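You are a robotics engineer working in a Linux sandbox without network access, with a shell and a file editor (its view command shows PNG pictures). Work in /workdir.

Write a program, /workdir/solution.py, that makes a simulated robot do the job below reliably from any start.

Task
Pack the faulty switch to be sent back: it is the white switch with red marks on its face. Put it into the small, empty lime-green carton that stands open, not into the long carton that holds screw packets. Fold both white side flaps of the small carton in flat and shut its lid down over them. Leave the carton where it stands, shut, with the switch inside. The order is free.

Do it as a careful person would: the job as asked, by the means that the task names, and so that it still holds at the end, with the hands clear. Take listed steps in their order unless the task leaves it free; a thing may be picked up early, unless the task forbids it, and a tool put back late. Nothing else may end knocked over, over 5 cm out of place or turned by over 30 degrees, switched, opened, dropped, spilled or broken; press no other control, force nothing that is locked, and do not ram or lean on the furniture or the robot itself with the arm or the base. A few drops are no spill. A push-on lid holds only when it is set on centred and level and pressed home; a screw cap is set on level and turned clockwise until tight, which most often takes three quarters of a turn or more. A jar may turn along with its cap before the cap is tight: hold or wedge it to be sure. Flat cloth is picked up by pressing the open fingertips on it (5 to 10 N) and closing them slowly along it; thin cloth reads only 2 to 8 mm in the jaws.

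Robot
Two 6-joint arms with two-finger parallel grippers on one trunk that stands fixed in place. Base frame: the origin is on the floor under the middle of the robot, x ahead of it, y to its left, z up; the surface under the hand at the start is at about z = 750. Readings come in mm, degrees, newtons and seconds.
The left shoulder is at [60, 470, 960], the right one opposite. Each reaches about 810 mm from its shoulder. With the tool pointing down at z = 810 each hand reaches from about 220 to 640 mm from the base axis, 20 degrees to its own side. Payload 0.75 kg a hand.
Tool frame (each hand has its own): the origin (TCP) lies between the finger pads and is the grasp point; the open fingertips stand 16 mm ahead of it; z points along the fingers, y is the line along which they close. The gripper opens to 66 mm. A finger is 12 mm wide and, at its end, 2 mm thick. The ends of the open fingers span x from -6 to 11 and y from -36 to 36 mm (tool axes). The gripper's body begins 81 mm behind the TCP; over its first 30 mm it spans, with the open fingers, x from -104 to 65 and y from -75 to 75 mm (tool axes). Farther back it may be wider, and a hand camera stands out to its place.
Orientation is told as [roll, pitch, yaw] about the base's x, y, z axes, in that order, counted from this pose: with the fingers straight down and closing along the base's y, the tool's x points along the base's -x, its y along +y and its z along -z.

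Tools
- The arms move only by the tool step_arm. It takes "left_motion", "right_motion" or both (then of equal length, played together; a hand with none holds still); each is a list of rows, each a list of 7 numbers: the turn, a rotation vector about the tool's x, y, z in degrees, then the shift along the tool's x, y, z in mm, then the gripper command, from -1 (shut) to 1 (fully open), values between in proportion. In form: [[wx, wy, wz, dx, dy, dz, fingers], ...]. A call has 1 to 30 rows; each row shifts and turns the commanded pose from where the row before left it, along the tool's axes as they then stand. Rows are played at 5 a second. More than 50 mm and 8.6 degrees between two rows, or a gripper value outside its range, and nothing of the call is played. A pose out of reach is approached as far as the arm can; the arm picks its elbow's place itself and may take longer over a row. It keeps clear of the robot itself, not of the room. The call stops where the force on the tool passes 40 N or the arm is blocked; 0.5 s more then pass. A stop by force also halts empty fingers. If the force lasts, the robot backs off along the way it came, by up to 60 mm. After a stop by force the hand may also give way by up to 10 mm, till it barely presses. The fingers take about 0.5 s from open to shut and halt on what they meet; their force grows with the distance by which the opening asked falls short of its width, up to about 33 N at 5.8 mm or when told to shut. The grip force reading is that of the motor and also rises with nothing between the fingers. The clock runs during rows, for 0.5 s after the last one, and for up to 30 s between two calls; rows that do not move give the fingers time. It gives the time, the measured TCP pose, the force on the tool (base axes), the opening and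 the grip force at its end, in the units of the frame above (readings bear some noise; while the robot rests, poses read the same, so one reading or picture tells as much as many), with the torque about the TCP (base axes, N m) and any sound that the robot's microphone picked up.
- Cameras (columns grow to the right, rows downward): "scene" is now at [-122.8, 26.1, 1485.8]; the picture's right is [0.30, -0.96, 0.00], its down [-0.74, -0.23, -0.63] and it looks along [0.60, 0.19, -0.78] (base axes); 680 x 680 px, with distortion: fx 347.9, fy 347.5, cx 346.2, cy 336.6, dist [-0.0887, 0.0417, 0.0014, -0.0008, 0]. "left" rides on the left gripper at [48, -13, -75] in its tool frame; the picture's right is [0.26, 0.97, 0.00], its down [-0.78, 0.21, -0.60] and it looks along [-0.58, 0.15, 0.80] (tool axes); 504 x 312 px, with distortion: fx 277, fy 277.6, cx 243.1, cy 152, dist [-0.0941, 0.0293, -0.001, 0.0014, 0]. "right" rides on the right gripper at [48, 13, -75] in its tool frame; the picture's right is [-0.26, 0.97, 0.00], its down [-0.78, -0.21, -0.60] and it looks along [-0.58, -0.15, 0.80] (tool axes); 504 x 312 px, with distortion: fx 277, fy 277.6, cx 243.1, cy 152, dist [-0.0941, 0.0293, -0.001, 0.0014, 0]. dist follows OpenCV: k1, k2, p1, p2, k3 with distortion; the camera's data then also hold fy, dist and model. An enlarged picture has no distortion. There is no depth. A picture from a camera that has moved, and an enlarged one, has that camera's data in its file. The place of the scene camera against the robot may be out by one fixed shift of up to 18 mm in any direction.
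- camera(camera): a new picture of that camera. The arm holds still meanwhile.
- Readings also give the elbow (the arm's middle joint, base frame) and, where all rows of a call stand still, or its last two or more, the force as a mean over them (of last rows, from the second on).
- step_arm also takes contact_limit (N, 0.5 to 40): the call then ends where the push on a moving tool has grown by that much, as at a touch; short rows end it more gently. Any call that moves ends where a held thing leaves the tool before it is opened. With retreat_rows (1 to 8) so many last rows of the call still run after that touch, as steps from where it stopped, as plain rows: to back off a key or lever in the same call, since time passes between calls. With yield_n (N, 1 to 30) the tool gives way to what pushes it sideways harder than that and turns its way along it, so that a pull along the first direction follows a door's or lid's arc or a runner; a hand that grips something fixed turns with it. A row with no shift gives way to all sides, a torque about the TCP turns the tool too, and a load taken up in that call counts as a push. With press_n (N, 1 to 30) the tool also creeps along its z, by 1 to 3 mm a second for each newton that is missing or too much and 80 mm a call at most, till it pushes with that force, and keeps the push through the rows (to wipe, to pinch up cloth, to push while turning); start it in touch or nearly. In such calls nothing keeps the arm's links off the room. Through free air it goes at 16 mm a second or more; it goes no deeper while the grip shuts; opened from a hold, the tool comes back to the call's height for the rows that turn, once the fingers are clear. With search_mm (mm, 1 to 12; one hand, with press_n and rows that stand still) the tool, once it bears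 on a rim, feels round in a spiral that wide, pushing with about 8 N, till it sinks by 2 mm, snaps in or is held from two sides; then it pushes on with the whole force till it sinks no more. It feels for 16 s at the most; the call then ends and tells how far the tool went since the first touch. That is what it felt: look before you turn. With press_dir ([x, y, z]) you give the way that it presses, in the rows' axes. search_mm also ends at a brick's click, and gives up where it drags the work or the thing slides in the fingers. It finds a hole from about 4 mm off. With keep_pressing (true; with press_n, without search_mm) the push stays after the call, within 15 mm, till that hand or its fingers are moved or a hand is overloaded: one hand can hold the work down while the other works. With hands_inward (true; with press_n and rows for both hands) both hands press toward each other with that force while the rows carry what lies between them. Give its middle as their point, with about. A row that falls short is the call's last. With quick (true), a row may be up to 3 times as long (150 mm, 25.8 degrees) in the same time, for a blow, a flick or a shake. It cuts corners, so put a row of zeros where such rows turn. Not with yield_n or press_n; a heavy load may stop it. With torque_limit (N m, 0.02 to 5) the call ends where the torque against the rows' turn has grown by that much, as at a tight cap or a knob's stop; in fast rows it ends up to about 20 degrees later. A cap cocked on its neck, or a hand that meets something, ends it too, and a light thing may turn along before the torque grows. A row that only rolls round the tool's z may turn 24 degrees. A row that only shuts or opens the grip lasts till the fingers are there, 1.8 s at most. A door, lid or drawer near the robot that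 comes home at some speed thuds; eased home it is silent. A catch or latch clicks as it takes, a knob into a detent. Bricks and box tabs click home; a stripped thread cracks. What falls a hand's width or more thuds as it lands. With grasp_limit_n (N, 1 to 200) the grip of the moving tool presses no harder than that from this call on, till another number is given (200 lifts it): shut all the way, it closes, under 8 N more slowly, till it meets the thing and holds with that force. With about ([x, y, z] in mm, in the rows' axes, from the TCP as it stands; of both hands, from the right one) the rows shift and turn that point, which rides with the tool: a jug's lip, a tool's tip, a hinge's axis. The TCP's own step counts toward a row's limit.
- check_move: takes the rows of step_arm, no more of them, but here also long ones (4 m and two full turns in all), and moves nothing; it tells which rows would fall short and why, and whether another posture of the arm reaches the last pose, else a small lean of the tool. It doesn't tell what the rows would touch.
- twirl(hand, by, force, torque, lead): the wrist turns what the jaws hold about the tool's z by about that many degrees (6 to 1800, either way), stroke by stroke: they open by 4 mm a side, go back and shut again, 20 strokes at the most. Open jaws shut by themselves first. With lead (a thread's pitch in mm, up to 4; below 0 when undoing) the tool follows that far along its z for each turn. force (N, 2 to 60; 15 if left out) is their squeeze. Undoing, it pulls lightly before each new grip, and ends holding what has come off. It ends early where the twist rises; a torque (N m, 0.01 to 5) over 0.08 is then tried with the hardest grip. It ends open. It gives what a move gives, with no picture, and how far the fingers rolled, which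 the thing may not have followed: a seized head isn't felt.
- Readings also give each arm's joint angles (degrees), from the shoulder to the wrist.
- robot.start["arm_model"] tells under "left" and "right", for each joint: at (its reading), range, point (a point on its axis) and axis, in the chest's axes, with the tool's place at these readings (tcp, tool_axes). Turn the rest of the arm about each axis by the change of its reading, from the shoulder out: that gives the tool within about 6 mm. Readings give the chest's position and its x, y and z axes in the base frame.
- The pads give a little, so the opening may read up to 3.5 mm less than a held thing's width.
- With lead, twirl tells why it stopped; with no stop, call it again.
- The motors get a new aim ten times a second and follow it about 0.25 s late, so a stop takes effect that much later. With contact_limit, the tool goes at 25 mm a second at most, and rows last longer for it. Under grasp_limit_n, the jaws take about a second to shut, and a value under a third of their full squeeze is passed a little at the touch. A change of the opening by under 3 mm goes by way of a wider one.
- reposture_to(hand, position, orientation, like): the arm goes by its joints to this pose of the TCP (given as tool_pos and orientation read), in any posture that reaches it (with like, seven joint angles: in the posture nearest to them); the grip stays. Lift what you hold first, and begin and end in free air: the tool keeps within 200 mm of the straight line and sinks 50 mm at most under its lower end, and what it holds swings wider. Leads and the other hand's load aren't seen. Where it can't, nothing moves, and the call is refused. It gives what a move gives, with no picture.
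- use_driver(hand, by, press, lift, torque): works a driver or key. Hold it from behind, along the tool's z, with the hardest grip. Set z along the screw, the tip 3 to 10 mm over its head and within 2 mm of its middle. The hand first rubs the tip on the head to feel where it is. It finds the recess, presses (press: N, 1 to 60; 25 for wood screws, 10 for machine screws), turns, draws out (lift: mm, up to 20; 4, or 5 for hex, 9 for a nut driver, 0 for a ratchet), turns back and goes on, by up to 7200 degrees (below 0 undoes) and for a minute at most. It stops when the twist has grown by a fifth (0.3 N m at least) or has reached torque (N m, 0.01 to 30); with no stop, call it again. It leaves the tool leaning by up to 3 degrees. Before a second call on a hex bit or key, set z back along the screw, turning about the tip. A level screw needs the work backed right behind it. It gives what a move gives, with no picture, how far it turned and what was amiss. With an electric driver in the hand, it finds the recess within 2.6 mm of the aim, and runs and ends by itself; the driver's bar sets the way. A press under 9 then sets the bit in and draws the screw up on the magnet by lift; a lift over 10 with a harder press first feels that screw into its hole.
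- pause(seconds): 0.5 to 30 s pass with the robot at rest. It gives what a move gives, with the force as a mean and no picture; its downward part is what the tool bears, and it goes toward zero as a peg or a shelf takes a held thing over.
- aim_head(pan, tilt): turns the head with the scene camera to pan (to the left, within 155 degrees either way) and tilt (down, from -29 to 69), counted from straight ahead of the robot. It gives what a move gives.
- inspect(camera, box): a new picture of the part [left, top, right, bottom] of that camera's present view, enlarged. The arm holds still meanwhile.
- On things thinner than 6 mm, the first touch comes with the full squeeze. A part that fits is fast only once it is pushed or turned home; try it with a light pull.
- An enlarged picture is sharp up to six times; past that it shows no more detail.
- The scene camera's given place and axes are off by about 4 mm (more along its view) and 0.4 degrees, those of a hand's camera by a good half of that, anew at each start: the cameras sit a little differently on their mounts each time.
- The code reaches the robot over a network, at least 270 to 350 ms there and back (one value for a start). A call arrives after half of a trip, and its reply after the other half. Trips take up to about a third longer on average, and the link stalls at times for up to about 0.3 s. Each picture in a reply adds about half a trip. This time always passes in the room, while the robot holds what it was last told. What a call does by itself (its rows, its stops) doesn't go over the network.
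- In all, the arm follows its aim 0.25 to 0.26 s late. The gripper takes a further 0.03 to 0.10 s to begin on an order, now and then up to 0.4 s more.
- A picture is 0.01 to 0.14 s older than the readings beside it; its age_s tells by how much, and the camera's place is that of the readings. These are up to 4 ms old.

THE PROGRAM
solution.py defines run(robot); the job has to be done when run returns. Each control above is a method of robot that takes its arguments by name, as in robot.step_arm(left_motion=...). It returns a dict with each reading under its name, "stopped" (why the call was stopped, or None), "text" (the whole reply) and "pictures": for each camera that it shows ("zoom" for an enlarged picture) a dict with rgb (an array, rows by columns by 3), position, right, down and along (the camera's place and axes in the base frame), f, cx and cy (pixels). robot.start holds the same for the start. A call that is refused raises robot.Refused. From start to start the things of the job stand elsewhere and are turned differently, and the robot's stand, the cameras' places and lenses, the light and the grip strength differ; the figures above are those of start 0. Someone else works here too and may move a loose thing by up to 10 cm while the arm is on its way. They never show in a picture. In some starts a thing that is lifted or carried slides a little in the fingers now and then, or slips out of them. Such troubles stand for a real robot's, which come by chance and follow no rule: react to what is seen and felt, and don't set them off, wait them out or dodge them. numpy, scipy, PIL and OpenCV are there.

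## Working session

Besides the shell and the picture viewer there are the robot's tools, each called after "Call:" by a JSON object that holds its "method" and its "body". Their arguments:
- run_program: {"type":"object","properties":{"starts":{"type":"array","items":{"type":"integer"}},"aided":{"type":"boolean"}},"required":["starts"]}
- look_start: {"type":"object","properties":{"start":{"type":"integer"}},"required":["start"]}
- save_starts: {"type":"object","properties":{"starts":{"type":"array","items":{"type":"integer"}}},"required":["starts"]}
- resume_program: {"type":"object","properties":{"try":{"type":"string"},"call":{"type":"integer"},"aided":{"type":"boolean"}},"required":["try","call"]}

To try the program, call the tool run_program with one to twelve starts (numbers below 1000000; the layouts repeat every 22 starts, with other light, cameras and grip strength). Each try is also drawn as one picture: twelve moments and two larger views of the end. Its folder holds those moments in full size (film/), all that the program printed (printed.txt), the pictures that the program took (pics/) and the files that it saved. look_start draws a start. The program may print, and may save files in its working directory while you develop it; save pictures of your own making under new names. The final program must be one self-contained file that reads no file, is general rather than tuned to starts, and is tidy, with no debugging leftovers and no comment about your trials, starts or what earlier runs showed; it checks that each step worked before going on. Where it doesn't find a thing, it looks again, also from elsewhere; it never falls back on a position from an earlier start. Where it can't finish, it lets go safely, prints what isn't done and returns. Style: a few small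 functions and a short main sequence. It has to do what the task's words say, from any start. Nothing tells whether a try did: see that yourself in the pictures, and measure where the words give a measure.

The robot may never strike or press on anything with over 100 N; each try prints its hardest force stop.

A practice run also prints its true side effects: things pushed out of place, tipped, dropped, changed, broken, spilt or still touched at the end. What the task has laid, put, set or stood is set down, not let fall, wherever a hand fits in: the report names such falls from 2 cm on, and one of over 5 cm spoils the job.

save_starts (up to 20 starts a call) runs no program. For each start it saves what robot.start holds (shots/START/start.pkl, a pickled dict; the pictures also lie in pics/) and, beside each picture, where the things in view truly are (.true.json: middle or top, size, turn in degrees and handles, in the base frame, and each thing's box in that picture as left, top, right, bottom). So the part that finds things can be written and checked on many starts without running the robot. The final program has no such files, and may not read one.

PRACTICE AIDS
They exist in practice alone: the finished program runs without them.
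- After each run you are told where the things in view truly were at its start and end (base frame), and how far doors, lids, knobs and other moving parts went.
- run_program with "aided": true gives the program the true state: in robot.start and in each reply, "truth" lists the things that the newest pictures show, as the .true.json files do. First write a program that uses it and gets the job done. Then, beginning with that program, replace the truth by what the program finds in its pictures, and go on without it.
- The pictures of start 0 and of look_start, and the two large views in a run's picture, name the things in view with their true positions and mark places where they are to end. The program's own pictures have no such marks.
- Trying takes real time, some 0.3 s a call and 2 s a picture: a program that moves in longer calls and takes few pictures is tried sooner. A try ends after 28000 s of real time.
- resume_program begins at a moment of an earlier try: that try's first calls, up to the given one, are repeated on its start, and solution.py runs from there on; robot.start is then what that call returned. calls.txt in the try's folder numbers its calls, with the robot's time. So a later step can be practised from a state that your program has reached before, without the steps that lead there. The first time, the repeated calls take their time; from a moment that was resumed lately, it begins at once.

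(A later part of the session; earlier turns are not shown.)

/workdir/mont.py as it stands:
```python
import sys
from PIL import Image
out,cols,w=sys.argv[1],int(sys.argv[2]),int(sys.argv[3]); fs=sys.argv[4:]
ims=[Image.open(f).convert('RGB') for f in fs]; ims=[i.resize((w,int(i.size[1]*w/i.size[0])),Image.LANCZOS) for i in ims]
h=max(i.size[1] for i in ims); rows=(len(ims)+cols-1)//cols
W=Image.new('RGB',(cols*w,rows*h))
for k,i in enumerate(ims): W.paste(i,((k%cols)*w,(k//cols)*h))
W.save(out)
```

Call:
{"method": "run_program", "body": {"starts": [0,3,7,8,28,36], "aided": true}}

```text
start 0: the program ran to its end; ended at 91 s after 45 calls; force stops 0; side effects: returned switch was dropped, not set down; picture: runs/019_start0/film.png
truly, at the start (base frame, mm): red-crossed returned switch middle [292.0, -86.0, 758.0], turned 73.0 degrees; small lime carton middle [394.0, 218.0, 784.0], turned 76.0 degrees; small lime carton left flap middle [358.0, 103.0, 839.0], turned to 130.2 degrees (shut 0.0, open 175.0); small lime carton right flap middle [415.0, 337.0, 839.0], turned to 130.0 degrees (shut 0.0, open 175.0); small lime carton lid middle [289.0, 244.0, 869.0], turned to 130.4 degrees (shut 0.0, open 170.0); piano switch rocker middle [292.0, -86.0, 769.0], turned to 0.0 degrees (shut 0.0, open 10.0); blue bottle cap middle [345.0, 399.0, 758.0], turned -90.0 degrees; green card scrap middle [510.0, -16.0, 753.0], its own corners [[481.0, 0.0, 753.0], [516.0, -49.0, 753.0], [539.0, -32.0, 752.0], [504.0, 16.0, 754.0]], 100% lying open; clear wrapper middle [534.0, -125.0, 754.0], its own corners [[563.0, -182.0, 752.0], [580.0, -83.0, 752.0], [510.0, -67.0, 755.0], [485.0, -164.0, 752.0]], 98% lying open; clear wrapper middle [554.0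, 166.0, 755.0], its own corners [[495.0, 186.0, 753.0], [565.0, 104.0, 753.0], [614.0, 150.0, 755.0], [546.0, 227.0, 757.0]], 98% lying open; clear wrapper middle [598.0, 61.0, 755.0], its own corners [[552.0, 36.0, 752.0], [626.0, 18.0, 764.0], [645.0, 82.0, 752.0], [567.0, 105.0, 754.0]], 95% lying open; clear wrapper middle [583.0, 360.0, 757.0], its own corners [[529.0, 375.0, 755.0], [583.0, 305.0, 755.0], [638.0, 345.0, 762.0], [585.0, 415.0, 758.0]], 100% lying open; clear wrapper middle [549.0, 264.0, 756.0], its own corners [[491.0, 238.0, 756.0], [597.0, 223.0, 753.0], [607.0, 289.0, 760.0], [502.0, 307.0, 753.0]], 100% lying open
truly, at the end (base frame, mm): red-crossed returned switch middle [393.0, 160.0, 762.0], turned -26.0 degrees; small lime carton middle [394.0, 217.0, 784.0], turned 76.0 degrees; small lime carton left flap middle [359.0, 102.0, 839.0], turned to 130.4 degrees (shut 0.0, open 175.0); small lime carton right flap middle [415.0, 335.0, 839.0], turned to 130.5 degrees (shut 0.0, open 175.0); small lime carton lid middle [287.0, 242.0, 867.0], turned to 132.9 degrees (shut 0.0, open 170.0); blanking plate middle [454.0, -526.0, 768.0], turned 180.0 degrees; blue bottle cap middle [345.0, 399.0, 758.0], turned -90.0 degrees; blanking plate middle [518.0, -515.0, 782.0], turned -97.0 degrees; spare phone middle [314.0, -568.0, 755.0], turned -82.0 degrees; blanking plate middle [503.0, -523.0, 766.0], turned 37.0 degrees; blanking plate middle [505.0, -550.0, 765.0], turned -180.0 degrees; green bottle cap middle [491.0, -588.0, 762.0], turned -90.0 degrees; earbud case lid middle [399.0, -668.0, 774.0], turned to -0.0 degrees (shut 0.0, open 100.0); blanking plate middle [542.0, -511.0, 764.0], turned -97.0 degrees; fennel sachet middle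 [504.0, -589.0, 754.0], its own corners [[464.0, -554.0, 754.0], [464.0, -624.0, 754.0], [545.0, -624.0, 754.0], [545.0, -554.0, 754.0]], 100% lying open; earbud case middle [399.0, -667.0, 760.0], turned -42.0 degrees
truly, parts that move: small lime carton left flap turns from 0 (shut) to 175 (open) degrees: 130.2 at the start, 130.2 to 130.4 on the way, 130.4 at the end; small lime carton right flap turns from 0 (shut) to 175 (open) degrees: 130 at the start, 130 to 130.5 on the way, 130.5 at the end; small lime carton lid turns from 0 (shut) to 170 (open) degrees: 130.4 at the start, 130.4 to 132.9 on the way, 132.9 at the end; piano switch rocker turns from 0 (shut) to 10 (open) degrees: 0 at the start, 0 to 0 on the way, 0 at the end; red tester power switch turns from -7 (shut) to 7 (open) degrees: -7 at the start, -7 to -7 on the way, -7 at the end; earbud case lid turns from 0 (shut) to 100 (open) degrees: -0 at the start, -0 to -0 on the way, -0 at the end
Setback: the switch has slipped out of the fingers
True

start 3: the program ran to its end; ended at 169 s after 88 calls; force stops 0; side effects: none; picture: runs/019_start3/film.png
truly, at the start (base frame, mm): red-crossed returned switch middle [371.0, -246.0, 758.0], turned -106.0 degrees; small lime carton middle [363.0, 37.0, 782.0], turned 15.0 degrees; small lime carton left flap middle [245.0, 12.0, 838.0], turned to 130.0 degrees (shut 0.0, open 175.0); small lime carton right flap middle [477.0, 75.0, 838.0], turned to 130.0 degrees (shut 0.0, open 175.0); small lime carton lid middle [335.0, 140.0, 870.0], turned to 130.2 degrees (shut 0.0, open 170.0); blue bottle cap middle [395.0, 301.0, 758.0], turned -90.0 degrees; piano switch rocker middle [371.0, -246.0, 769.0], turned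 to 0.0 degrees (shut 0.0, open 10.0); clear wrapper middle [604.0, 216.0, 755.0], its own corners [[545.0, 236.0, 753.0], [615.0, 154.0, 753.0], [664.0, 200.0, 755.0], [596.0, 277.0, 757.0]], 98% lying open; clear wrapper middle [599.0, 314.0, 756.0], its own corners [[541.0, 288.0, 756.0], [647.0, 273.0, 753.0], [657.0, 339.0, 760.0], [552.0, 357.0, 753.0]], 100% lying open; green card scrap middle [560.0, 34.0, 753.0], its own corners [[531.0, 50.0, 753.0], [566.0, 1.0, 753.0], [589.0, 18.0, 752.0], [554.0, 66.0, 754.0]], 100% lying open; clear wrapper middle [648.0, 111.0, 755.0], its own corners [[602.0, 86.0, 752.0], [676.0, 68.0, 764.0], [695.0, 132.0, 752.0], [617.0, 155.0, 754.0]], 95% lying open; clear wrapper middle [633.0, 410.0, 757.0], its own corners [[579.0, 425.0, 755.0], [633.0, 355.0, 755.0], [688.0, 395.0, 762.0], [635.0, 465.0, 758.0]], 100% lying open; clear wrapper middle [584.0, -75.0, 754.0], its own corners [[613.0, -132.0, 752.0], [630.0, -33.0, 752.0], [560.0, -17.0, 755.0], [535.0, -114.0, 752.0]], 98% lying open
truly, at the end (base frame, mm): red-crossed returned switch middle [365.0, 35.0, 760.0], turned 105.0 degrees; small lime carton middle [362.0, 36.0, 782.0], turned 15.0 degrees; small lime carton left flap middle [244.0, 11.0, 838.0], turned to 130.1 degrees (shut 0.0, open 175.0); small lime carton right flap middle [476.0, 74.0, 838.0], turned to 130.1 degrees (shut 0.0, open 175.0); small lime carton lid middle [334.0, 139.0, 870.0], turned to 130.4 degrees (shut 0.0, open 170.0); spare phone middle [364.0, -518.0, 755.0], turned -82.0 degrees; blanking plate middle [504.0, -476.0, 768.0], turned 180.0 degrees; earbud case lid middle [449.0, -618.0, 774.0], turned to -0.0 degrees (shut 0.0, open 100.0); blue bottle cap middle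 [395.0, 301.0, 758.0], turned -90.0 degrees; earbud case middle [449.0, -617.0, 760.0], turned -42.0 degrees; blanking plate middle [568.0, -465.0, 782.0], turned -97.0 degrees; blanking plate middle [553.0, -473.0, 766.0], turned 37.0 degrees; green bottle cap middle [541.0, -538.0, 762.0], turned -90.0 degrees; blanking plate middle [555.0, -500.0, 765.0], turned -180.0 degrees; fennel sachet middle [555.0, -539.0, 754.0], its own corners [[514.0, -504.0, 754.0], [514.0, -574.0, 754.0], [595.0, -574.0, 754.0], [595.0, -504.0, 754.0]], 100% lying open; blanking plate middle [592.0, -461.0, 764.0], turned -97.0 degrees
truly, parts that move: small lime carton left flap turns from 0 (shut) to 175 (open) degrees: 130 at the start, 130 to 130.1 on the way, 130.1 at the end; small lime carton right flap turns from 0 (shut) to 175 (open) degrees: 130 at the start, 130 to 130.1 on the way, 130.1 at the end; small lime carton lid turns from 0 (shut) to 170 (open) degrees: 130.2 at the start, 130.2 to 130.4 on the way, 130.4 at the end; piano switch rocker turns from 0 (shut) to 10 (open) degrees: 0 at the start, 0 to 0 on the way, 0 at the end; earbud case lid turns from 0 (shut) to 100 (open) degrees: -0 at the start, -0 to -0 on the way, -0 at the end; piano switch rocker turns from 0 (shut) to 10 (open) degrees: 0 at the start, 0 to 0 on the way, 0 at the end; piano switch rocker turns from 0 (shut) to 10 (open) degrees: 0 at the start, 0 to 0 on the way, 0 at the end; piano switch rocker turns from 0 (shut) to 10 (open) degrees: 0 at the start, 0 to 0 on the way, 0 at the end
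Setback: the switch has slipped out of the fingers
True

start 7: the program ran to its end; ended at 120 s after 58 calls; force stops 0; side effects: none; picture: runs/019_start7/film.png
truly, at the start (base frame, mm): red-crossed returned switch middle [401.0, -210.0, 758.0], turned -37.0 degrees; small lime carton middle [331.0, -34.0, 782.0], turned 32.0 degrees; small lime carton left flap middle [225.0, -91.0, 838.0], turned to 130.0 degrees (shut 0.0, open 175.0); small lime carton right flap middle [430.0, 35.0, 838.0], turned to 130.0 degrees (shut 0.0, open 175.0); small lime carton lid middle [275.0, 57.0, 870.0], turned to 130.2 degrees (shut 0.0, open 170.0); blue bottle cap middle [345.0, 177.0, 758.0], turned -90.0 degrees; piano switch rocker middle [401.0, -210.0, 769.0], turned to 0.0 degrees (shut 0.0, open 10.0)
truly, at the end (base frame, mm): red-crossed returned switch middle [443.0, -91.0, 762.0], turned -47.0 degrees; small lime carton middle [331.0, -34.0, 782.0], turned 32.0 degrees; small lime carton left flap middle [225.0, -91.0, 838.0], turned to 130.0 degrees (shut 0.0, open 175.0); small lime carton right flap middle [430.0, 35.0, 838.0], turned to 130.0 degrees (shut 0.0, open 175.0); small lime carton lid middle [275.0, 57.0, 870.0], turned to 130.2 degrees (shut 0.0, open 170.0); blanking plate middle [454.0, -476.0, 768.0], turned 180.0 degrees; spare phone middle [314.0, -518.0, 755.0], turned -82.0 degrees; earbud case lid middle [399.0, -618.0, 774.0], turned to -0.0 degrees (shut 0.0, open 100.0); blanking plate middle [518.0, -465.0, 782.0], turned -97.0 degrees; earbud case middle [399.0, -617.0, 760.0], turned -42.0 degrees; green bottle cap middle [491.0, -538.0, 762.0], turned -90.0 degrees; blanking plate middle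 [503.0, -473.0, 766.0], turned 37.0 degrees; blanking plate middle [505.0, -500.0, 765.0], turned -180.0 degrees; fennel sachet middle [505.0, -539.0, 754.0], its own corners [[464.0, -504.0, 754.0], [464.0, -574.0, 754.0], [545.0, -574.0, 754.0], [545.0, -504.0, 754.0]], 100% lying open; blanking plate middle [542.0, -461.0, 764.0], turned -97.0 degrees; blanking plate middle [576.0, -489.0, 774.0], turned 152.0 degrees
truly, parts that move: small lime carton left flap turns from 0 (shut) to 175 (open) degrees: 130 at the start, 130 to 130 on the way, 130 at the end; small lime carton right flap turns from 0 (shut) to 175 (open) degrees: 130 at the start, 130 to 130 on the way, 130 at the end; small lime carton lid turns from 0 (shut) to 170 (open) degrees: 130.2 at the start, 130.2 to 130.2 on the way, 130.2 at the end; piano switch rocker turns from 0 (shut) to 10 (open) degrees: 0 at the start, 0 to 0 on the way, 0 at the end; earbud case lid turns from 0 (shut) to 100 (open) degrees: -0 at the start, -0 to -0 on the way, -0 at the end; piano switch rocker turns from 0 (shut) to 10 (open) degrees: 0 at the start, 0 to 0 on the way, 0 at the end; piano switch rocker turns from 0 (shut) to 10 (open) degrees: 0 at the start, 0 to 0 on the way, 0 at the end; piano switch rocker turns from 0 (shut) to 10 (open) degrees: 0 at the start, 0 to 0 on the way, 0 at the end
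Setback: the switch has slipped out of the fingers
Setback: the switch with the red marks was not found
False

start 8: the program ran to its end; ended at 180 s after 69 calls; force stops 0; side effects: none; picture: runs/019_start8/film.png
truly, at the start (base frame, mm): red-crossed returned switch middle [399.0, -169.0, 758.0], turned -154.0 degrees; small lime carton middle [368.0, 114.0, 782.0], turned 115.0 degrees; small lime carton left flap middle [413.0, 3.0, 838.0], turned to 130.0 degrees (shut 0.0, open 175.0); small lime carton right flap middle [311.0, 219.0, 838.0], turned to 130.0 degrees (shut 0.0, open 175.0); small lime carton lid middle [272.0, 68.0, 870.0], turned to 130.2 degrees (shut 0.0, open 170.0); clear wrapper middle [549.0, 214.0, 756.0], its own corners [[491.0, 188.0, 756.0], [597.0, 173.0, 753.0], [607.0, 239.0, 760.0], [502.0, 257.0, 753.0]], 100% lying open; piano switch rocker middle [399.0, -169.0, 769.0], turned to 0.0 degrees (shut 0.0, open 10.0); clear wrapper middle [554.0, 116.0, 755.0], its own corners [[495.0, 136.0, 753.0], [565.0, 54.0, 753.0], [614.0, 100.0, 755.0], [546.0, 177.0, 757.0]], 98% lying open; blue bottle cap middle [345.0, 453.0, 758.0], turned -90.0 degrees; clear wrapper middle [583.0, 310.0, 757.0], its own corners [[529.0, 325.0, 755.0], [583.0, 255.0, 755.0], [638.0, 295.0, 762.0], [585.0, 365.0, 758.0]], 100% lying open; green card scrap middle [510.0, -66.0, 753.0], its own corners [[481.0, -50.0, 753.0], [516.0, -99.0, 753.0], [539.0, -82.0, 752.0], [504.0, -34.0, 754.0]], 100% lying open; small brown card middle [635.0, 300.0, 753.0], its own corners [[488.0, 196.0, 753.0], [788.0, 205.0, 752.0], [781.0, 405.0, 752.0], [482.0, 396.0, 752.0]], 100% lying open; clear wrapper middle [660.0, 208.0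, 756.0], its own corners [[646.0, 148.0, 755.0], [718.0, 203.0, 756.0], [672.0, 266.0, 767.0], [603.0, 218.0, 754.0]], 98% lying open; clear wrapper middle [598.0, 11.0, 755.0], its own corners [[552.0, -14.0, 752.0], [626.0, -32.0, 764.0], [645.0, 32.0, 752.0], [567.0, 55.0, 754.0]], 95% lying open; clear wrapper middle [534.0, -175.0, 754.0], its own corners [[563.0, -232.0, 752.0], [580.0, -133.0, 752.0], [510.0, -117.0, 755.0], [485.0, -214.0, 752.0]], 98% lying open; clear wrapper middle [672.0, 118.0, 756.0], its own corners [[660.0, 60.0, 766.0], [734.0, 118.0, 759.0], [682.0, 177.0, 753.0], [612.0, 120.0, 752.0]], 100% lying open
truly, at the end (base frame, mm): red-crossed returned switch middle [298.0, 35.0, 758.0], turned 168.0 degrees; small lime carton middle [369.0, 115.0, 782.0], turned 116.0 degrees; small lime carton left flap middle [391.0, 52.0, 813.0], turned to -0.0 degrees (shut 0.0, open 175.0); small lime carton right flap middle [311.0, 221.0, 838.0], turned to 130.1 degrees (shut 0.0, open 175.0); small lime carton lid middle [273.0, 69.0, 870.0], turned to 130.4 degrees (shut 0.0, open 170.0); blue bottle cap middle [345.0, 453.0, 758.0], turned -90.0 degrees; blanking plate middle [454.0, -576.0, 768.0], turned 180.0 degrees; spare phone middle [314.0, -618.0, 755.0], turned -82.0 degrees; blanking plate middle [518.0, -565.0, 782.0], turned -97.0 degrees; blanking plate middle [503.0, -573.0, 766.0], turned 37.0 degrees; blanking plate middle [505.0, -600.0, 765.0], turned -180.0 degrees; green bottle cap middle [491.0, -638.0, 762.0], turned -90.0 degrees; blanking plate middle [542.0, -561.0, 764.0], turned -97.0 degrees; earbud case lid middle [399.0, -718.0, 774.0], turned to -0.0 degrees (shut 0.0, open 100.0); fennel sachet middle [504.0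, -639.0, 754.0], its own corners [[464.0, -604.0, 754.0], [464.0, -674.0, 754.0], [545.0, -674.0, 754.0], [545.0, -604.0, 754.0]], 100% lying open; earbud case middle [399.0, -717.0, 760.0], turned -42.0 degrees
truly, parts that move: small lime carton left flap turns from 0 (shut) to 175 (open) degrees: 130 at the start, -0 to 130 on the way, -0 at the end; small lime carton right flap turns from 0 (shut) to 175 (open) degrees: 130 at the start, 130 to 130.1 on the way, 130.1 at the end; small lime carton lid turns from 0 (shut) to 170 (open) degrees: 130.2 at the start, 130.2 to 130.4 on the way, 130.4 at the end; piano switch rocker turns from 0 (shut) to 10 (open) degrees: 0 at the start, 0 to 0 on the way, 0 at the end; earbud case lid turns from 0 (shut) to 100 (open) degrees: -0 at the start, -0 to -0 on the way, -0 at the end; red tester power switch turns from -7 (shut) to 7 (open) degrees: -7 at the start, -7 to -7 on the way, -7 at the end; piano switch rocker turns from 0 (shut) to 10 (open) degrees: 0 at the start, 0 to 0 on the way, 0 at the end; piano switch rocker turns from 0 (shut) to 10 (open) degrees: 0 at the start, 0 to 0 on the way, 0 at the end
Setback: the switch has slipped out of the fingers
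Setback: the switch is still not in the carton
False

start 28: the program ran to its end; ended at 136 s after 63 calls; force stops 0; side effects: returned switch was dropped, not set down; picture: runs/019_start28/film.png
truly, at the start (base frame, mm): red-crossed returned switch middle [420.0, -26.0, 758.0], turned 83.0 degrees; small lime carton middle [284.0, 105.0, 782.0], turned -101.0 degrees; small lime carton left flap middle [313.0, 222.0, 838.0], turned to 130.0 degrees (shut 0.0, open 175.0); small lime carton right flap middle [268.0, -14.0, 838.0], turned to 130.0 degrees (shut 0.0, open 175.0); small lime carton lid middle [389.0, 85.0, 870.0], turned to 130.2 degrees (shut 0.0, open 170.0); piano switch rocker middle [420.0, -26.0, 769.0], turned to 0.0 degrees (shut 0.0, open 10.0); blue bottle cap middle [345.0, 411.0, 758.0], turned -90.0 degrees; green card scrap middle [510.0, -16.0, 753.0], its own corners [[481.0, 0.0, 753.0], [516.0, -48.0, 753.0], [539.0, -32.0, 752.0], [504.0, 16.0, 754.0]], 100% lying open; clear wrapper middle [549.0, 264.0, 756.0], its own corners [[491.0, 238.0, 756.0], [597.0, 223.0, 753.0], [607.0, 289.0, 760.0], [502.0, 307.0, 753.0]], 100% lying open; clear wrapper middle [534.0, -125.0, 754.0], its own corners [[563.0, -182.0, 752.0], [580.0, -83.0, 752.0], [510.0, -67.0, 755.0], [485.0, -163.0, 752.0]], 98% lying open; clear wrapper middle [583.0, 361.0, 757.0], its own corners [[528.0, 375.0, 755.0], [583.0, 305.0, 755.0], [638.0, 345.0, 762.0], [585.0, 415.0, 758.0]], 100% lying open; clear wrapper middle [554.0, 167.0, 755.0], its own corners [[495.0, 186.0, 753.0], [565.0, 104.0, 753.0], [614.0, 150.0, 755.0], [546.0, 228.0, 757.0]], 98% lying open; clear wrapper middle [598.0, 61.0, 755.0], its own corners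 [[552.0, 36.0, 752.0], [626.0, 18.0, 764.0], [645.0, 82.0, 752.0], [567.0, 105.0, 754.0]], 95% lying open; small brown card middle [635.0, 351.0, 753.0], its own corners [[488.0, 246.0, 753.0], [788.0, 255.0, 752.0], [781.0, 455.0, 752.0], [482.0, 446.0, 752.0]], 100% lying open; clear wrapper middle [660.0, 258.0, 756.0], its own corners [[646.0, 198.0, 755.0], [718.0, 253.0, 756.0], [672.0, 316.0, 767.0], [603.0, 268.0, 754.0]], 98% lying open; piano switch rocker middle [659.0, -16.0, 771.0], turned to 0.0 degrees (shut 0.0, open 10.0)
truly, at the end (base frame, mm): red-crossed returned switch middle [267.0, 82.0, 764.0], turned -64.0 degrees; small lime carton middle [284.0, 105.0, 782.0], turned -101.0 degrees; small lime carton left flap middle [313.0, 222.0, 838.0], turned to 130.0 degrees (shut 0.0, open 175.0); small lime carton right flap middle [268.0, -14.0, 838.0], turned to 130.0 degrees (shut 0.0, open 175.0); small lime carton lid middle [389.0, 85.0, 870.0], turned to 130.2 degrees (shut 0.0, open 170.0); blue bottle cap middle [345.0, 411.0, 758.0], turned -90.0 degrees; blanking plate middle [454.0, -526.0, 768.0], turned 180.0 degrees; spare phone middle [314.0, -568.0, 755.0], turned -82.0 degrees; blanking plate middle [518.0, -515.0, 782.0], turned -97.0 degrees; blanking plate middle [503.0, -523.0, 766.0], turned 37.0 degrees; blanking plate middle [506.0, -550.0, 765.0], turned -180.0 degrees; green bottle cap middle [491.0, -588.0, 762.0], turned -90.0 degrees; earbud case lid middle [399.0, -668.0, 774.0], turned to -0.0 degrees (shut 0.0, open 100.0); blanking plate middle [542.0, -511.0, 764.0], turned -96.0 degrees; earbud case middle [399.0, -666.0, 760.0], turned -42.0 degrees; fennel sachet middle [505.0, -589.0, 754.0], its own corners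 [[464.0, -554.0, 754.0], [464.0, -624.0, 754.0], [545.0, -624.0, 754.0], [545.0, -554.0, 754.0]], 100% lying open
truly, parts that move: small lime carton left flap turns from 0 (shut) to 175 (open) degrees: 130 at the start, 130 to 130 on the way, 130 at the end; small lime carton right flap turns from 0 (shut) to 175 (open) degrees: 130 at the start, 130 to 130 on the way, 130 at the end; small lime carton lid turns from 0 (shut) to 170 (open) degrees: 130.2 at the start, 130.2 to 130.2 on the way, 130.2 at the end; piano switch rocker turns from 0 (shut) to 10 (open) degrees: 0 at the start, 0 to 0 on the way, 0 at the end; piano switch rocker turns from 0 (shut) to 10 (open) degrees: 0 at the start, 0 to 0 on the way, 0 at the end; earbud case lid turns from 0 (shut) to 100 (open) degrees: -0 at the start, -0 to -0 on the way, -0 at the end; piano switch rocker turns from 0 (shut) to 10 (open) degrees: 0 at the start, 0 to 0 on the way, 0 at the end; red tester power switch turns from -7 (shut) to 7 (open) degrees: -7 at the start, -7 to -7 on the way, -7 at the end
Setback: the switch has slipped out of the fingers
Setback: the switch with the red marks was not found
False

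start 36: the program ran to its end; ended at 172 s after 79 calls; force stops 0; side effects: none; picture: runs/019_start36/film.png
truly, at the start (base frame, mm): red-crossed returned switch middle [447.0, -154.0, 758.0], turned -169.0 degrees; small lime carton middle [355.0, 253.0, 782.0], turned -39.0 degrees; small lime carton left flap middle [266.0, 334.0, 838.0], turned to 130.0 degrees (shut 0.0, open 175.0); small lime carton right flap middle [452.0, 183.0, 838.0], turned to 130.0 degrees (shut 0.0, open 175.0); small lime carton lid middle [422.0, 336.0, 870.0], turned to 130.2 degrees (shut 0.0, open 170.0); blanking plate middle [454.0, -526.0, 768.0], turned 180.0 degrees; blanking plate middle [518.0, -515.0, 782.0], turned -97.0 degrees; blanking plate middle [503.0, -523.0, 766.0], turned 37.0 degrees; blanking plate middle [506.0, -550.0, 765.0], turned -180.0 degrees; spare phone middle [314.0, -568.0, 755.0], turned -82.0 degrees; blue bottle cap middle [345.0, 431.0, 758.0], turned -90.0 degrees; blanking plate middle [542.0, -511.0, 764.0], turned -96.0 degrees; green bottle cap middle [491.0, -588.0, 762.0], turned -90.0 degrees; fennel sachet middle [505.0, -589.0, 754.0], its own corners [[464.0, -554.0, 754.0], [464.0, -624.0, 754.0], [545.0, -624.0, 754.0], [545.0, -554.0, 754.0]], 100% lying open; blanking plate middle [576.0, -539.0, 774.0], turned 152.0 degrees; earbud case lid middle [399.0, -668.0, 774.0], turned to -0.0 degrees (shut 0.0, open 100.0)
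truly, at the end (base frame, mm): red-crossed returned switch middle [357.0, 250.0, 760.0], turned -129.0 degrees; small lime carton middle [355.0, 253.0, 782.0], turned -39.0 degrees; small lime carton left flap middle [266.0, 334.0, 838.0], turned to 130.1 degrees (shut 0.0, open 175.0); small lime carton right flap middle [452.0, 183.0, 838.0], turned to 130.1 degrees (shut 0.0, open 175.0); small lime carton lid middle [422.0, 336.0, 870.0], turned to 130.3 degrees (shut 0.0, open 170.0); blue bottle cap middle [345.0, 431.0, 758.0], turned -90.0 degrees; spare phone middle [314.0, -568.0, 755.0], turned -82.0 degrees; blanking plate middle [454.0, -526.0, 768.0], turned 180.0 degrees; blanking plate middle [518.0, -515.0, 782.0], turned -97.0 degrees; blanking plate middle [503.0, -523.0, 766.0], turned 37.0 degrees; earbud case lid middle [399.0, -668.0, 774.0], turned to -0.0 degrees (shut 0.0, open 100.0); blanking plate middle [506.0, -550.0, 765.0], turned -180.0 degrees; green bottle cap middle [491.0, -588.0, 762.0], turned -90.0 degrees; piano switch rocker middle [357.0, 250.0, 771.0], turned to 0.0 degrees (shut 0.0, open 10.0); earbud case middle [399.0, -666.0, 760.0], turned -42.0 degrees; blanking plate middle [542.0, -511.0, 764.0], turned -96.0 degrees
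truly, parts that move: small lime carton left flap turns from 0 (shut) to 175 (open) degrees: 130 at the start, 130 to 130.1 on the way, 130.1 at the end; small lime carton right flap turns from 0 (shut) to 175 (open) degrees: 130 at the start, 130 to 130.1 on the way, 130.1 at the end; small lime carton lid turns from 0 (shut) to 170 (open) degrees: 130.2 at the start, 130.2 to 130.3 on the way, 130.3 at the end; earbud case lid turns from 0 (shut) to 100 (open) degrees: -0 at the start, -0 to -0 on the way, -0 at the end; piano switch rocker turns from 0 (shut) to 10 (open) degrees: 0 at the start, 0 to 0 on the way, 0 at the end; red tester power switch turns from -7 (shut) to 7 (open) degrees: -7 at the start, -7 to -7 on the way, -7 at the end; piano switch rocker turns from 0 (shut) to 10 (open) degrees: 0 at the start, 0 to 0 on the way, 0 at the end; piano switch rocker turns from 0 (shut) to 10 (open) degrees: 0 at the start, 0 to 0 on the way, 0 at the end
Setback: the switch has slipped out of the fingers
True
```

```bash
cd /workdir; for s in 0 3 7 8 28 36; do echo "== $s"; grep -A2 "^DROP" runs/019_start$s/log.txt | cut -c1-220; grep "^spot\|^routes\|^trouble" runs/019_start$s/log.txt | cut -c1-110 | tail -12; grep "^play" runs/019_start$s/log.txt | tail -1 | cut -c60-220; done
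```

```text
== 0
DROP 24
play l 79.6 travel<carry [403 224 978  -5  -9 -13] err [ 1.3 -1.8  7.8] Fz 2.0 gap 32.8  thud T [394 217 784] 76 1 [130.4 130.5 132.9] sw [393 160 762] -26 1
fit 7 65.55367088317871 [384.  220.8 750. ] 76.8 [130.7 130.  131.1] [66. 65. 65.]
routes (np.float64(29.1), 'left', array([281., -83., 754.,  -1.,  -5.,  74.]), array([377., 198., 757.,  -7., 
spot [279.9 -79.6 748.6] -106.4
spot [280.5 -80.2 749.4] -106.5
trouble the switch has slipped out of the fingers
 [-1.8  0.   2.5] Fz 4.0 gap 0.0   T [394 217 784] 76 1 [130.4 130.5 132.9] sw [393 160 762] -26 1
== 3
DROP 9
play r 68.8 rise<travel [ 369 -239  972    0    0   74] err [-0.5 -2.1  2.1] Fz -7.9 gap 32.8  thud T [363 37 782] 15 0 [130 130 130.2] sw [357 -224 758] -108 0
play r 74.3 travel<carry [367  45 975   6   9 -75] err [ 2.3 -0.3  5.4] Fz -6.7 gap 0.0   T [363 37 782] 15 0 [130 130 130.2] sw [357 -224 758] -108 0
routes (np.float64(28.5), 'right', array([ 372., -238.,  754.,    0.,    0.,   73.]), array([365.,  45., 755.,
spot [ 370.6 -237.8  750.7] -105.9
spot [ 369.9 -236.7  750.1] -105.6
trouble the switch has slipped out of the fingers
routes (np.float64(28.2), 'right', array([ 358., -215.,  754.,    0.,    0.,   72.]), array([365.,  45., 755.,
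spot [ 356.6 -215.1  750.2] -107.1
spot [ 356.5 -213.9  750.2] -106.8
spot [369.5  44.9 750. ] -75.3
r [-3.7 -2.   2.6] Fz -5.7 gap 66.0   T [362 36 782] 15 0 [130.1 130.1 130.4] sw [365 35 760] 105 0
== 7
DROP 14
play r 74.5 travel<carry [330 -29 969   0   0 -59] err [-1.9 -1.3 -1.4] Fz -7.6 gap 0.0  thud T [331 -34 782] 32 0 [130 130 130.2] sw [443 -91 762] -47 180
fit 7 191.95430445671082 [332.1 -28.  749.9] 31.4 [130.9 129.9 130.5] [192. 192. 192.]
routes (np.float64(29.4), 'right', array([ 400., -204.,  754.,    0.,    0.,  -38.]), array([332., -28., 755.,
spot [ 397.6 -197.2  748.4] -37.8
spot [ 397.4 -197.   750. ] -37.9
trouble the switch has slipped out of the fingers
spot None
spot None
spot None
spot None
spot None
spot None
trouble the switch with the red marks was not found
r [-2.3  2.4 -0.3] Fz -10.1 gap 66.0   T [331 -34 782] 32 0 [130 130 130.2] sw [443 -91 762] -47 180
== 8
DROP 14
play r 74.6 travel<carry [ 317 -138  971   -2   10    0] err [-2.4 -1.1  1. ] Fz 2.3 gap 33.4  thud T [368 114 782] 115 0 [130 130 130.2] sw [299 38 759] 168 2
fit 7 131.5547652244568 [376.4 127.1 750.1] 115.3 [129.9 130.2 130.8] [132. 131. 129.]
routes (np.float64(148.6), 'right', array([ 406., -157.,  754.,    0.,    0.,   25.]), array([ 312., -100.,  7
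spot [ 407.4 -156.7  748.9] -154.5
spot [ 407.7 -156.1  749.3] -154.4
trouble the switch has slipped out of the fingers
routes
routes
routes
routes
trouble the switch is still not in the carton
r [-6.8 -3.6 -6. ] Fz -8.0 gap 0.0   T [369 115 782] 116 0 [-0 130.1 130.4] sw [298 35 758] 168 0
== 28
DROP 24
play r 84.1 travel<carry [252  93 966  14   8 -11] err [ 3.3 -0.2 -4.3] Fz 4.7 gap 32.8   T [284 105 782] -101 0 [130 130 130.2] sw [267 82 764] -64 80
fit 7 76.0 [287.4 104.1 749.9] -100.7 [129.9 130.9 129.9] [76. 74. 76.]
spot [426.5 -29.2 750. ] -96.8
routes (np.float64(96.2), 'right', array([425., -25., 754., -10.,  21.,  83.]), array([283.,  80., 759.,   9.,
spot [429.9 -27.1 747.8] -98.3
spot [428.8 -26.9 749.1] -98.2
trouble the switch has slipped out of the fingers
spot None
spot None
spot None
spot None
spot None
spot None
trouble the switch with the red marks was not found
r [-1.7 -0.4  0.6] Fz -7.6 gap 66.0   T [284 105 782] -101 0 [130 130 130.2] sw [267 82 764] -64 80
== 36
DROP 19
play r 87.9 travel<carry [287   0 966   0  -1  90] err [-1.2 -0.2 -3.6] Fz -6.7 gap 0.0  thud T [355 253 782] -39 0 [130 130 130.2] sw [324 -52 758] -115 0
fit 7 139.40189933776855 [370.4 252.7 750. ] -39.0 [130.6 130.1 129.9] [135. 138. 139.]
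routes (np.float64(79.0), 'right', array([ 466., -155.,  754.,    0.,    0.,   12.]), array([289.,   0., 753.,
spot [ 464.4 -150.   752.3] 11.7
spot [ 464.4 -149.6  753.3] 11.8
trouble the switch has slipped out of the fingers
routes (np.float64(28.1), 'left', array([ 341.,  -53.,  754.,    0.,    0., -115.]), array([ 370.,  253.,  755
spot [339.2 -51.2 754.8] -115.0
spot [339.5 -50.9 754.6] -115.2
spot [368.3 248.3 750. ] -129.1
r [-1.5 -3.3  1.7] Fz -6.3 gap 65.5   T [355 253 782] -39 0 [130.1 130.1 130.3] sw [357 250 760] -129 0
```

```bash
cd /workdir; ls runs/019_start7/pics/*.png runs/019_start28/pics/*.png runs/019_start8/pics/*.png| xargs -n1 basename | tr '\n' ' '
```

```text
000_left.png 000_right.png 000_scene.png 005_scene.png 006_zoom.png 009_right.png 012_zoom.png 014_left.png 017_zoom.png 018_zoom.png 019_zoom.png 020_zoom.png 021_zoom.png 024_right.png 027_right.png 031_right.png 046_zoom.png 054_zoom.png 055_zoom.png 056_zoom.png 057_zoom.png 058_zoom.png 061_right.png 065_left.png 069_right.png 073_left.png 075_left.png 077_left.png 000_left.png 000_right.png 000_scene.png 005_scene.png 006_zoom.png 009_right.png 012_zoom.png 014_left.png 018_zoom.png 019_zoom.png 022_right.png 024_right.png 044_zoom.png 051_zoom.png 052_zoom.png 053_zoom.png 054_zoom.png 055_zoom.png 058_right.png 060_right.png 063_right.png 067_left.png 069_left.png 073_right.png 000_left.png 000_right.png 000_scene.png 005_scene.png 006_zoom.png 009_right.png 012_zoom.png 014_left.png 017_zoom.png 018_zoom.png 021_right.png 024_right.png 044_zoom.png 050_zoom.png 051_zoom.png 052_zoom.png 056_right.png 061_zoom.png 084_zoom.png 085_zoom.png 087_zoom.png 089_zoom.png 
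```

```bash
cd /workdir; a=runs/019_start7/pics; b=runs/019_start28/pics; python3 mont.py /tmp/m.png 3 500 $a/052_zoom.png $a/051_zoom.png $b/054_zoom.png $a/058_right.png $a/060_right.png $b/077_left.png
```

```text
(no output)
```

View /tmp/m.png

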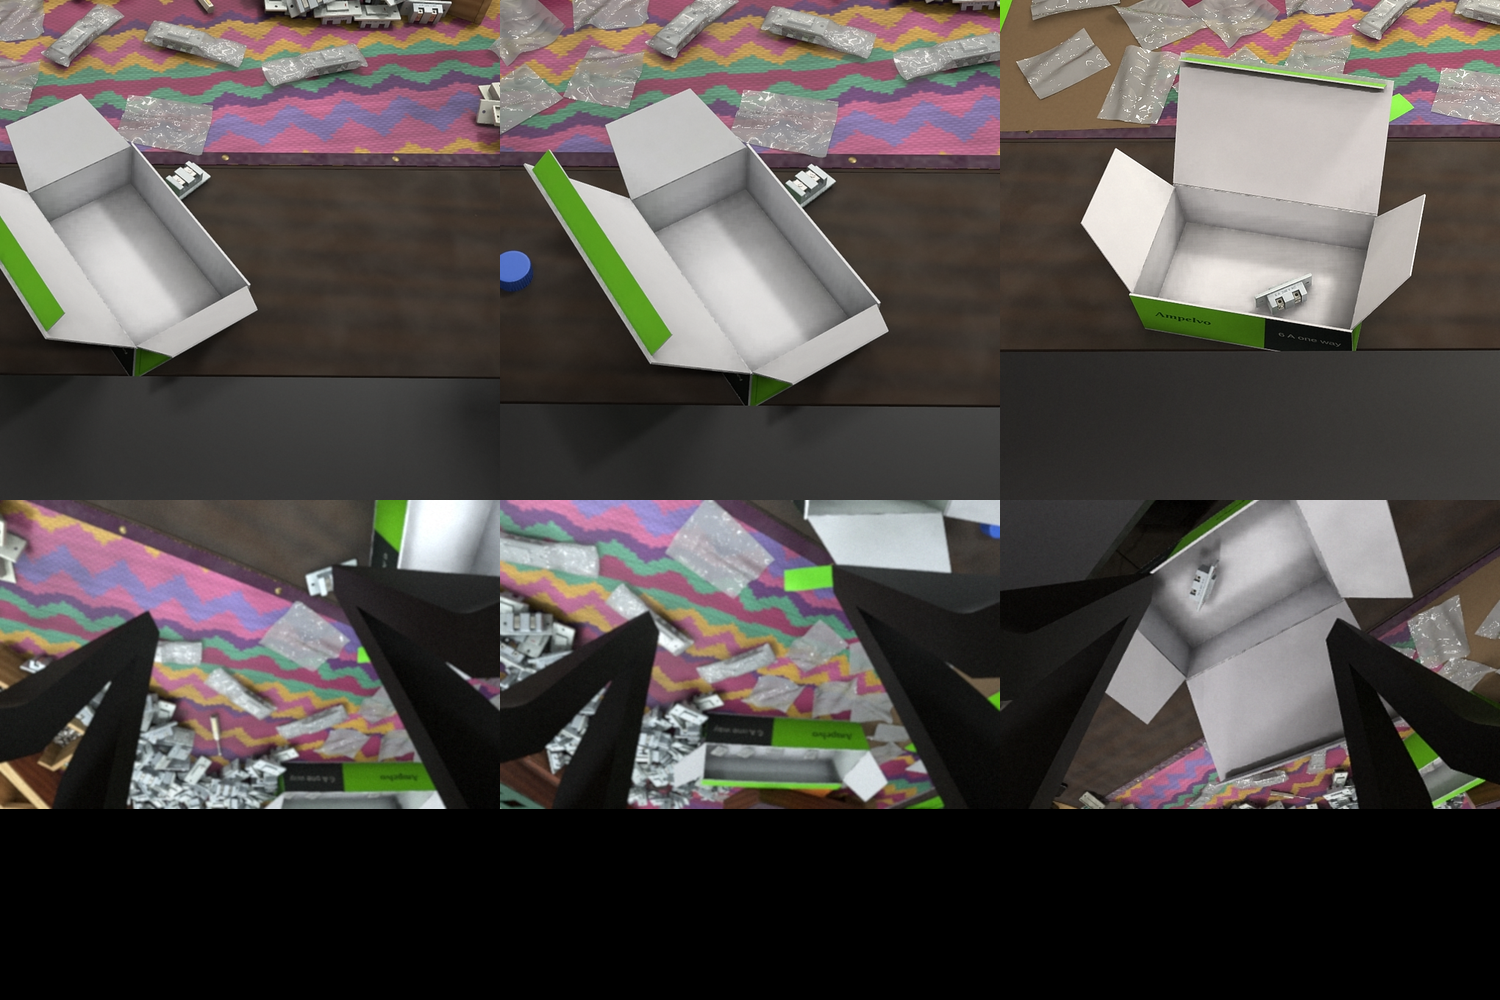

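```bash
cd /workdir; cat mkreg.py; cat runs/019_start7/pics/058_right.json | head -c 700; echo; grep "^sight\|^fit" runs/019_start7/log.txt runs/019_start28/log.txt | cut -c1-130
```

```text
import glob,json,re,pickle,sys,cv2,numpy as np
from PIL import Image
cases=[]
num=lambda s:[float(x) for x in re.findall(r'-?\d+\.?\d*',s)]
for d in sorted(glob.glob('runs/01[2-9]_*')+glob.glob('runs/0[2-9]?_*')):
    pics={p:cv2.resize(cv2.imread(p),(64,64),interpolation=cv2.INTER_AREA).astype(float) for p in sorted(glob.glob(d+'/pics/*.png'))}
    truth=None; head=None; dz=0; folds=0; pressing=False; aided=' T [' in open(d+'/log.txt').read()
    for line in open(d+'/log.txt'):
        m=re.search(r'T \[(.*?)\] (\S+) \S+ \[(.*?)\]',line)
        if m and 'None' not in m.group(0): truth=(num(m.group(1)),float(m.group(2)),num(m.group(3)))
        if line.startswith('play'):
            now='press<fold' in line; folds+=now and not pressing; pressing=now
        if not aided: truth=(0,0,[0 if i<folds else 130.4 for i in range(3)])
        m=re.match(r'fit (\d+) (\S+) \[(.*?)\] (\S+) \[(.*?)\]',line)
        if not m: continue
        k=int(m.group(1)); im=cv2.imread(f'{d}/fit{k:02d}.png')
        if im is None: continue
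        res=(num(m.group(3)),float(m.group(4)),num(m.group(5)))
        sm=cv2.resize(im,(64,64),interpolation=cv2.INTER_AREA).astype(float); hand=im.shape[0]<400
        p=min((p for p in pics if ('left' in p or 'right' in p)==hand),key=lambda p:abs(pics[p]-sm)[...,1:].mean())
        if 'scene' in p or k==1: head=res; continue
        pic=json.load(open(p[:-3]+'json')); pic['rgb']=np.array(Image.open(p).convert('RGB'))
        if k==2: dz=res[0][2]-750; res[0][2]=750
        hidden=cv2.morphologyEx(cv2.morphologyEx((im[...,0]==90).astype(np.uint8),cv2.MORPH_OPEN,np.ones((5,5))),cv2.MORPH_CLOSE,np.ones((7,7))) if hand else None
        if k>2: cases.append(dict(name=f'{d[5:]} {k} {p.split("/")[-1][:-4]}',pic=pic,hidden=hidden,head=head,res=res,truth=truth,dz=dz,hand=hand,support=float(m.group(2))))
        if not hand: head=res
pickle.dump(cases,open('/tmp/cases.pkl','wb')); print(len(cases),sum(c['hand'] for c in cases))
{"position": [374.1, -239.2, 1068.6], "right": [-0.3688, 0.9295, -0.0071], "down": [0.7748, 0.3116, 0.55], "along": [0.5135, 0.1974, -0.8351], "f": 277.0, "cx": 243.1, "cy": 152.0, "fy": 277.6, "dist": [-0.0941, 0.0293, -0.001, 0.0014, 0], "model": "radial", "age_s": 0.045}
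runs/019_start7/log.txt:fit 1 223.41821575164795 [331.5 -27.8 771.3] 31.2 [130. 130. 130.] [ 217.  223.  220.  134.  187.  -91. -2
runs/019_start7/log.txt:fit 2 176.19461631774902 [332.2 -28.3 769.1] 31.3 [130.2 130.  130.2] [175. 176. 176.]
runs/019_start7/log.txt:fit 3 167.5 [324.6 -60.6 746.8] 30.7 [130.3 130.  130.2] [-100.  168.  -75.  -66.  -84.  -22. -103. -105. 
runs/019_start7/log.txt:sight right [0. 0. 0.] [-2.2 19.6 -4.7] [ 2.6 -2.4  0.6]
runs/019_start7/log.txt:fit 4 200.75862622261047 [332.3 -28.1 749.9] 31.4 [130.5 130.  130.4] [199. 199. 201.]
runs/019_start7/log.txt:fit 5 73.92245590686798 [330.  -34.  748.5] 29.4 [130.5 130.  130.4] [  72.   74.   70.  -61.  -61.   72. 
runs/019_start7/log.txt:sight left [0. 0. 0.] [-2.2  7.1 -0.4] [-0.8  0.   1.9]
runs/019_start7/log.txt:fit 6 200.18642163276672 [332.1 -28.  749.9] 31.4 [130.7 130.  130.4] [200. 200. 200.]
runs/019_start7/log.txt:fit 7 191.95430445671082 [332.1 -28.  749.9] 31.4 [130.9 129.9 130.5] [192. 192. 192.]
runs/019_start7/log.txt:fit 8 189.80962872505188 [332.2 -28.  749.9] 31.4 [131.  129.9 130.5] [188. 188. 190.]
runs/019_start28/log.txt:fit 1 190.61754369735718 [288.2 104.5 759.6] -100.7 [130. 130. 130.] [ 191.  191.  188.  184.  183.  191.
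runs/019_start28/log.txt:fit 2 110.3006317615509 [287.5 104.1 760.2] -100.7 [130.  130.2 130. ] [110. 110. 110.]
runs/019_start28/log.txt:fit 3 156.3405315876007 [276.2 118.3 758.1] -101.7 [130.  130.4 129.9] [ 151.  -38.  -63.  149.  150. -11
runs/019_start28/log.txt:sight right [0. 0. 0.] [ 4.3 -4.6 -4. ] [-2.3 -2.1  0.9]
runs/019_start28/log.txt:fit 4 112.86083805561066 [287.3 104.1 750. ] -100.7 [129.9 130.5 129.9] [113. 113. 113.]
runs/019_start28/log.txt:fit 5 143.5464614033699 [272.9 117.9 750.7] -98.8 [130.  130.5 130. ] [143.  63. -56.  69. 141. 144.  -6.
runs/019_start28/log.txt:sight left [0. 0. 0.] [ 8.1 -8.3 -4.8] [-0.7 -2.2 -1.9]
runs/019_start28/log.txt:fit 6 112.8549919128418 [287.4 104.1 750. ] -100.7 [129.9 130.7 129.9] [113. 113. 113.]
runs/019_start28/log.txt:fit 7 76.0 [287.4 104.1 749.9] -100.7 [129.9 130.9 129.9] [76. 74. 76.]
runs/019_start28/log.txt:fit 8 109.81328892707825 [287.4 104.1 750. ] -100.7 [129.8 131.  129.9] [110. 110. 110.]
```

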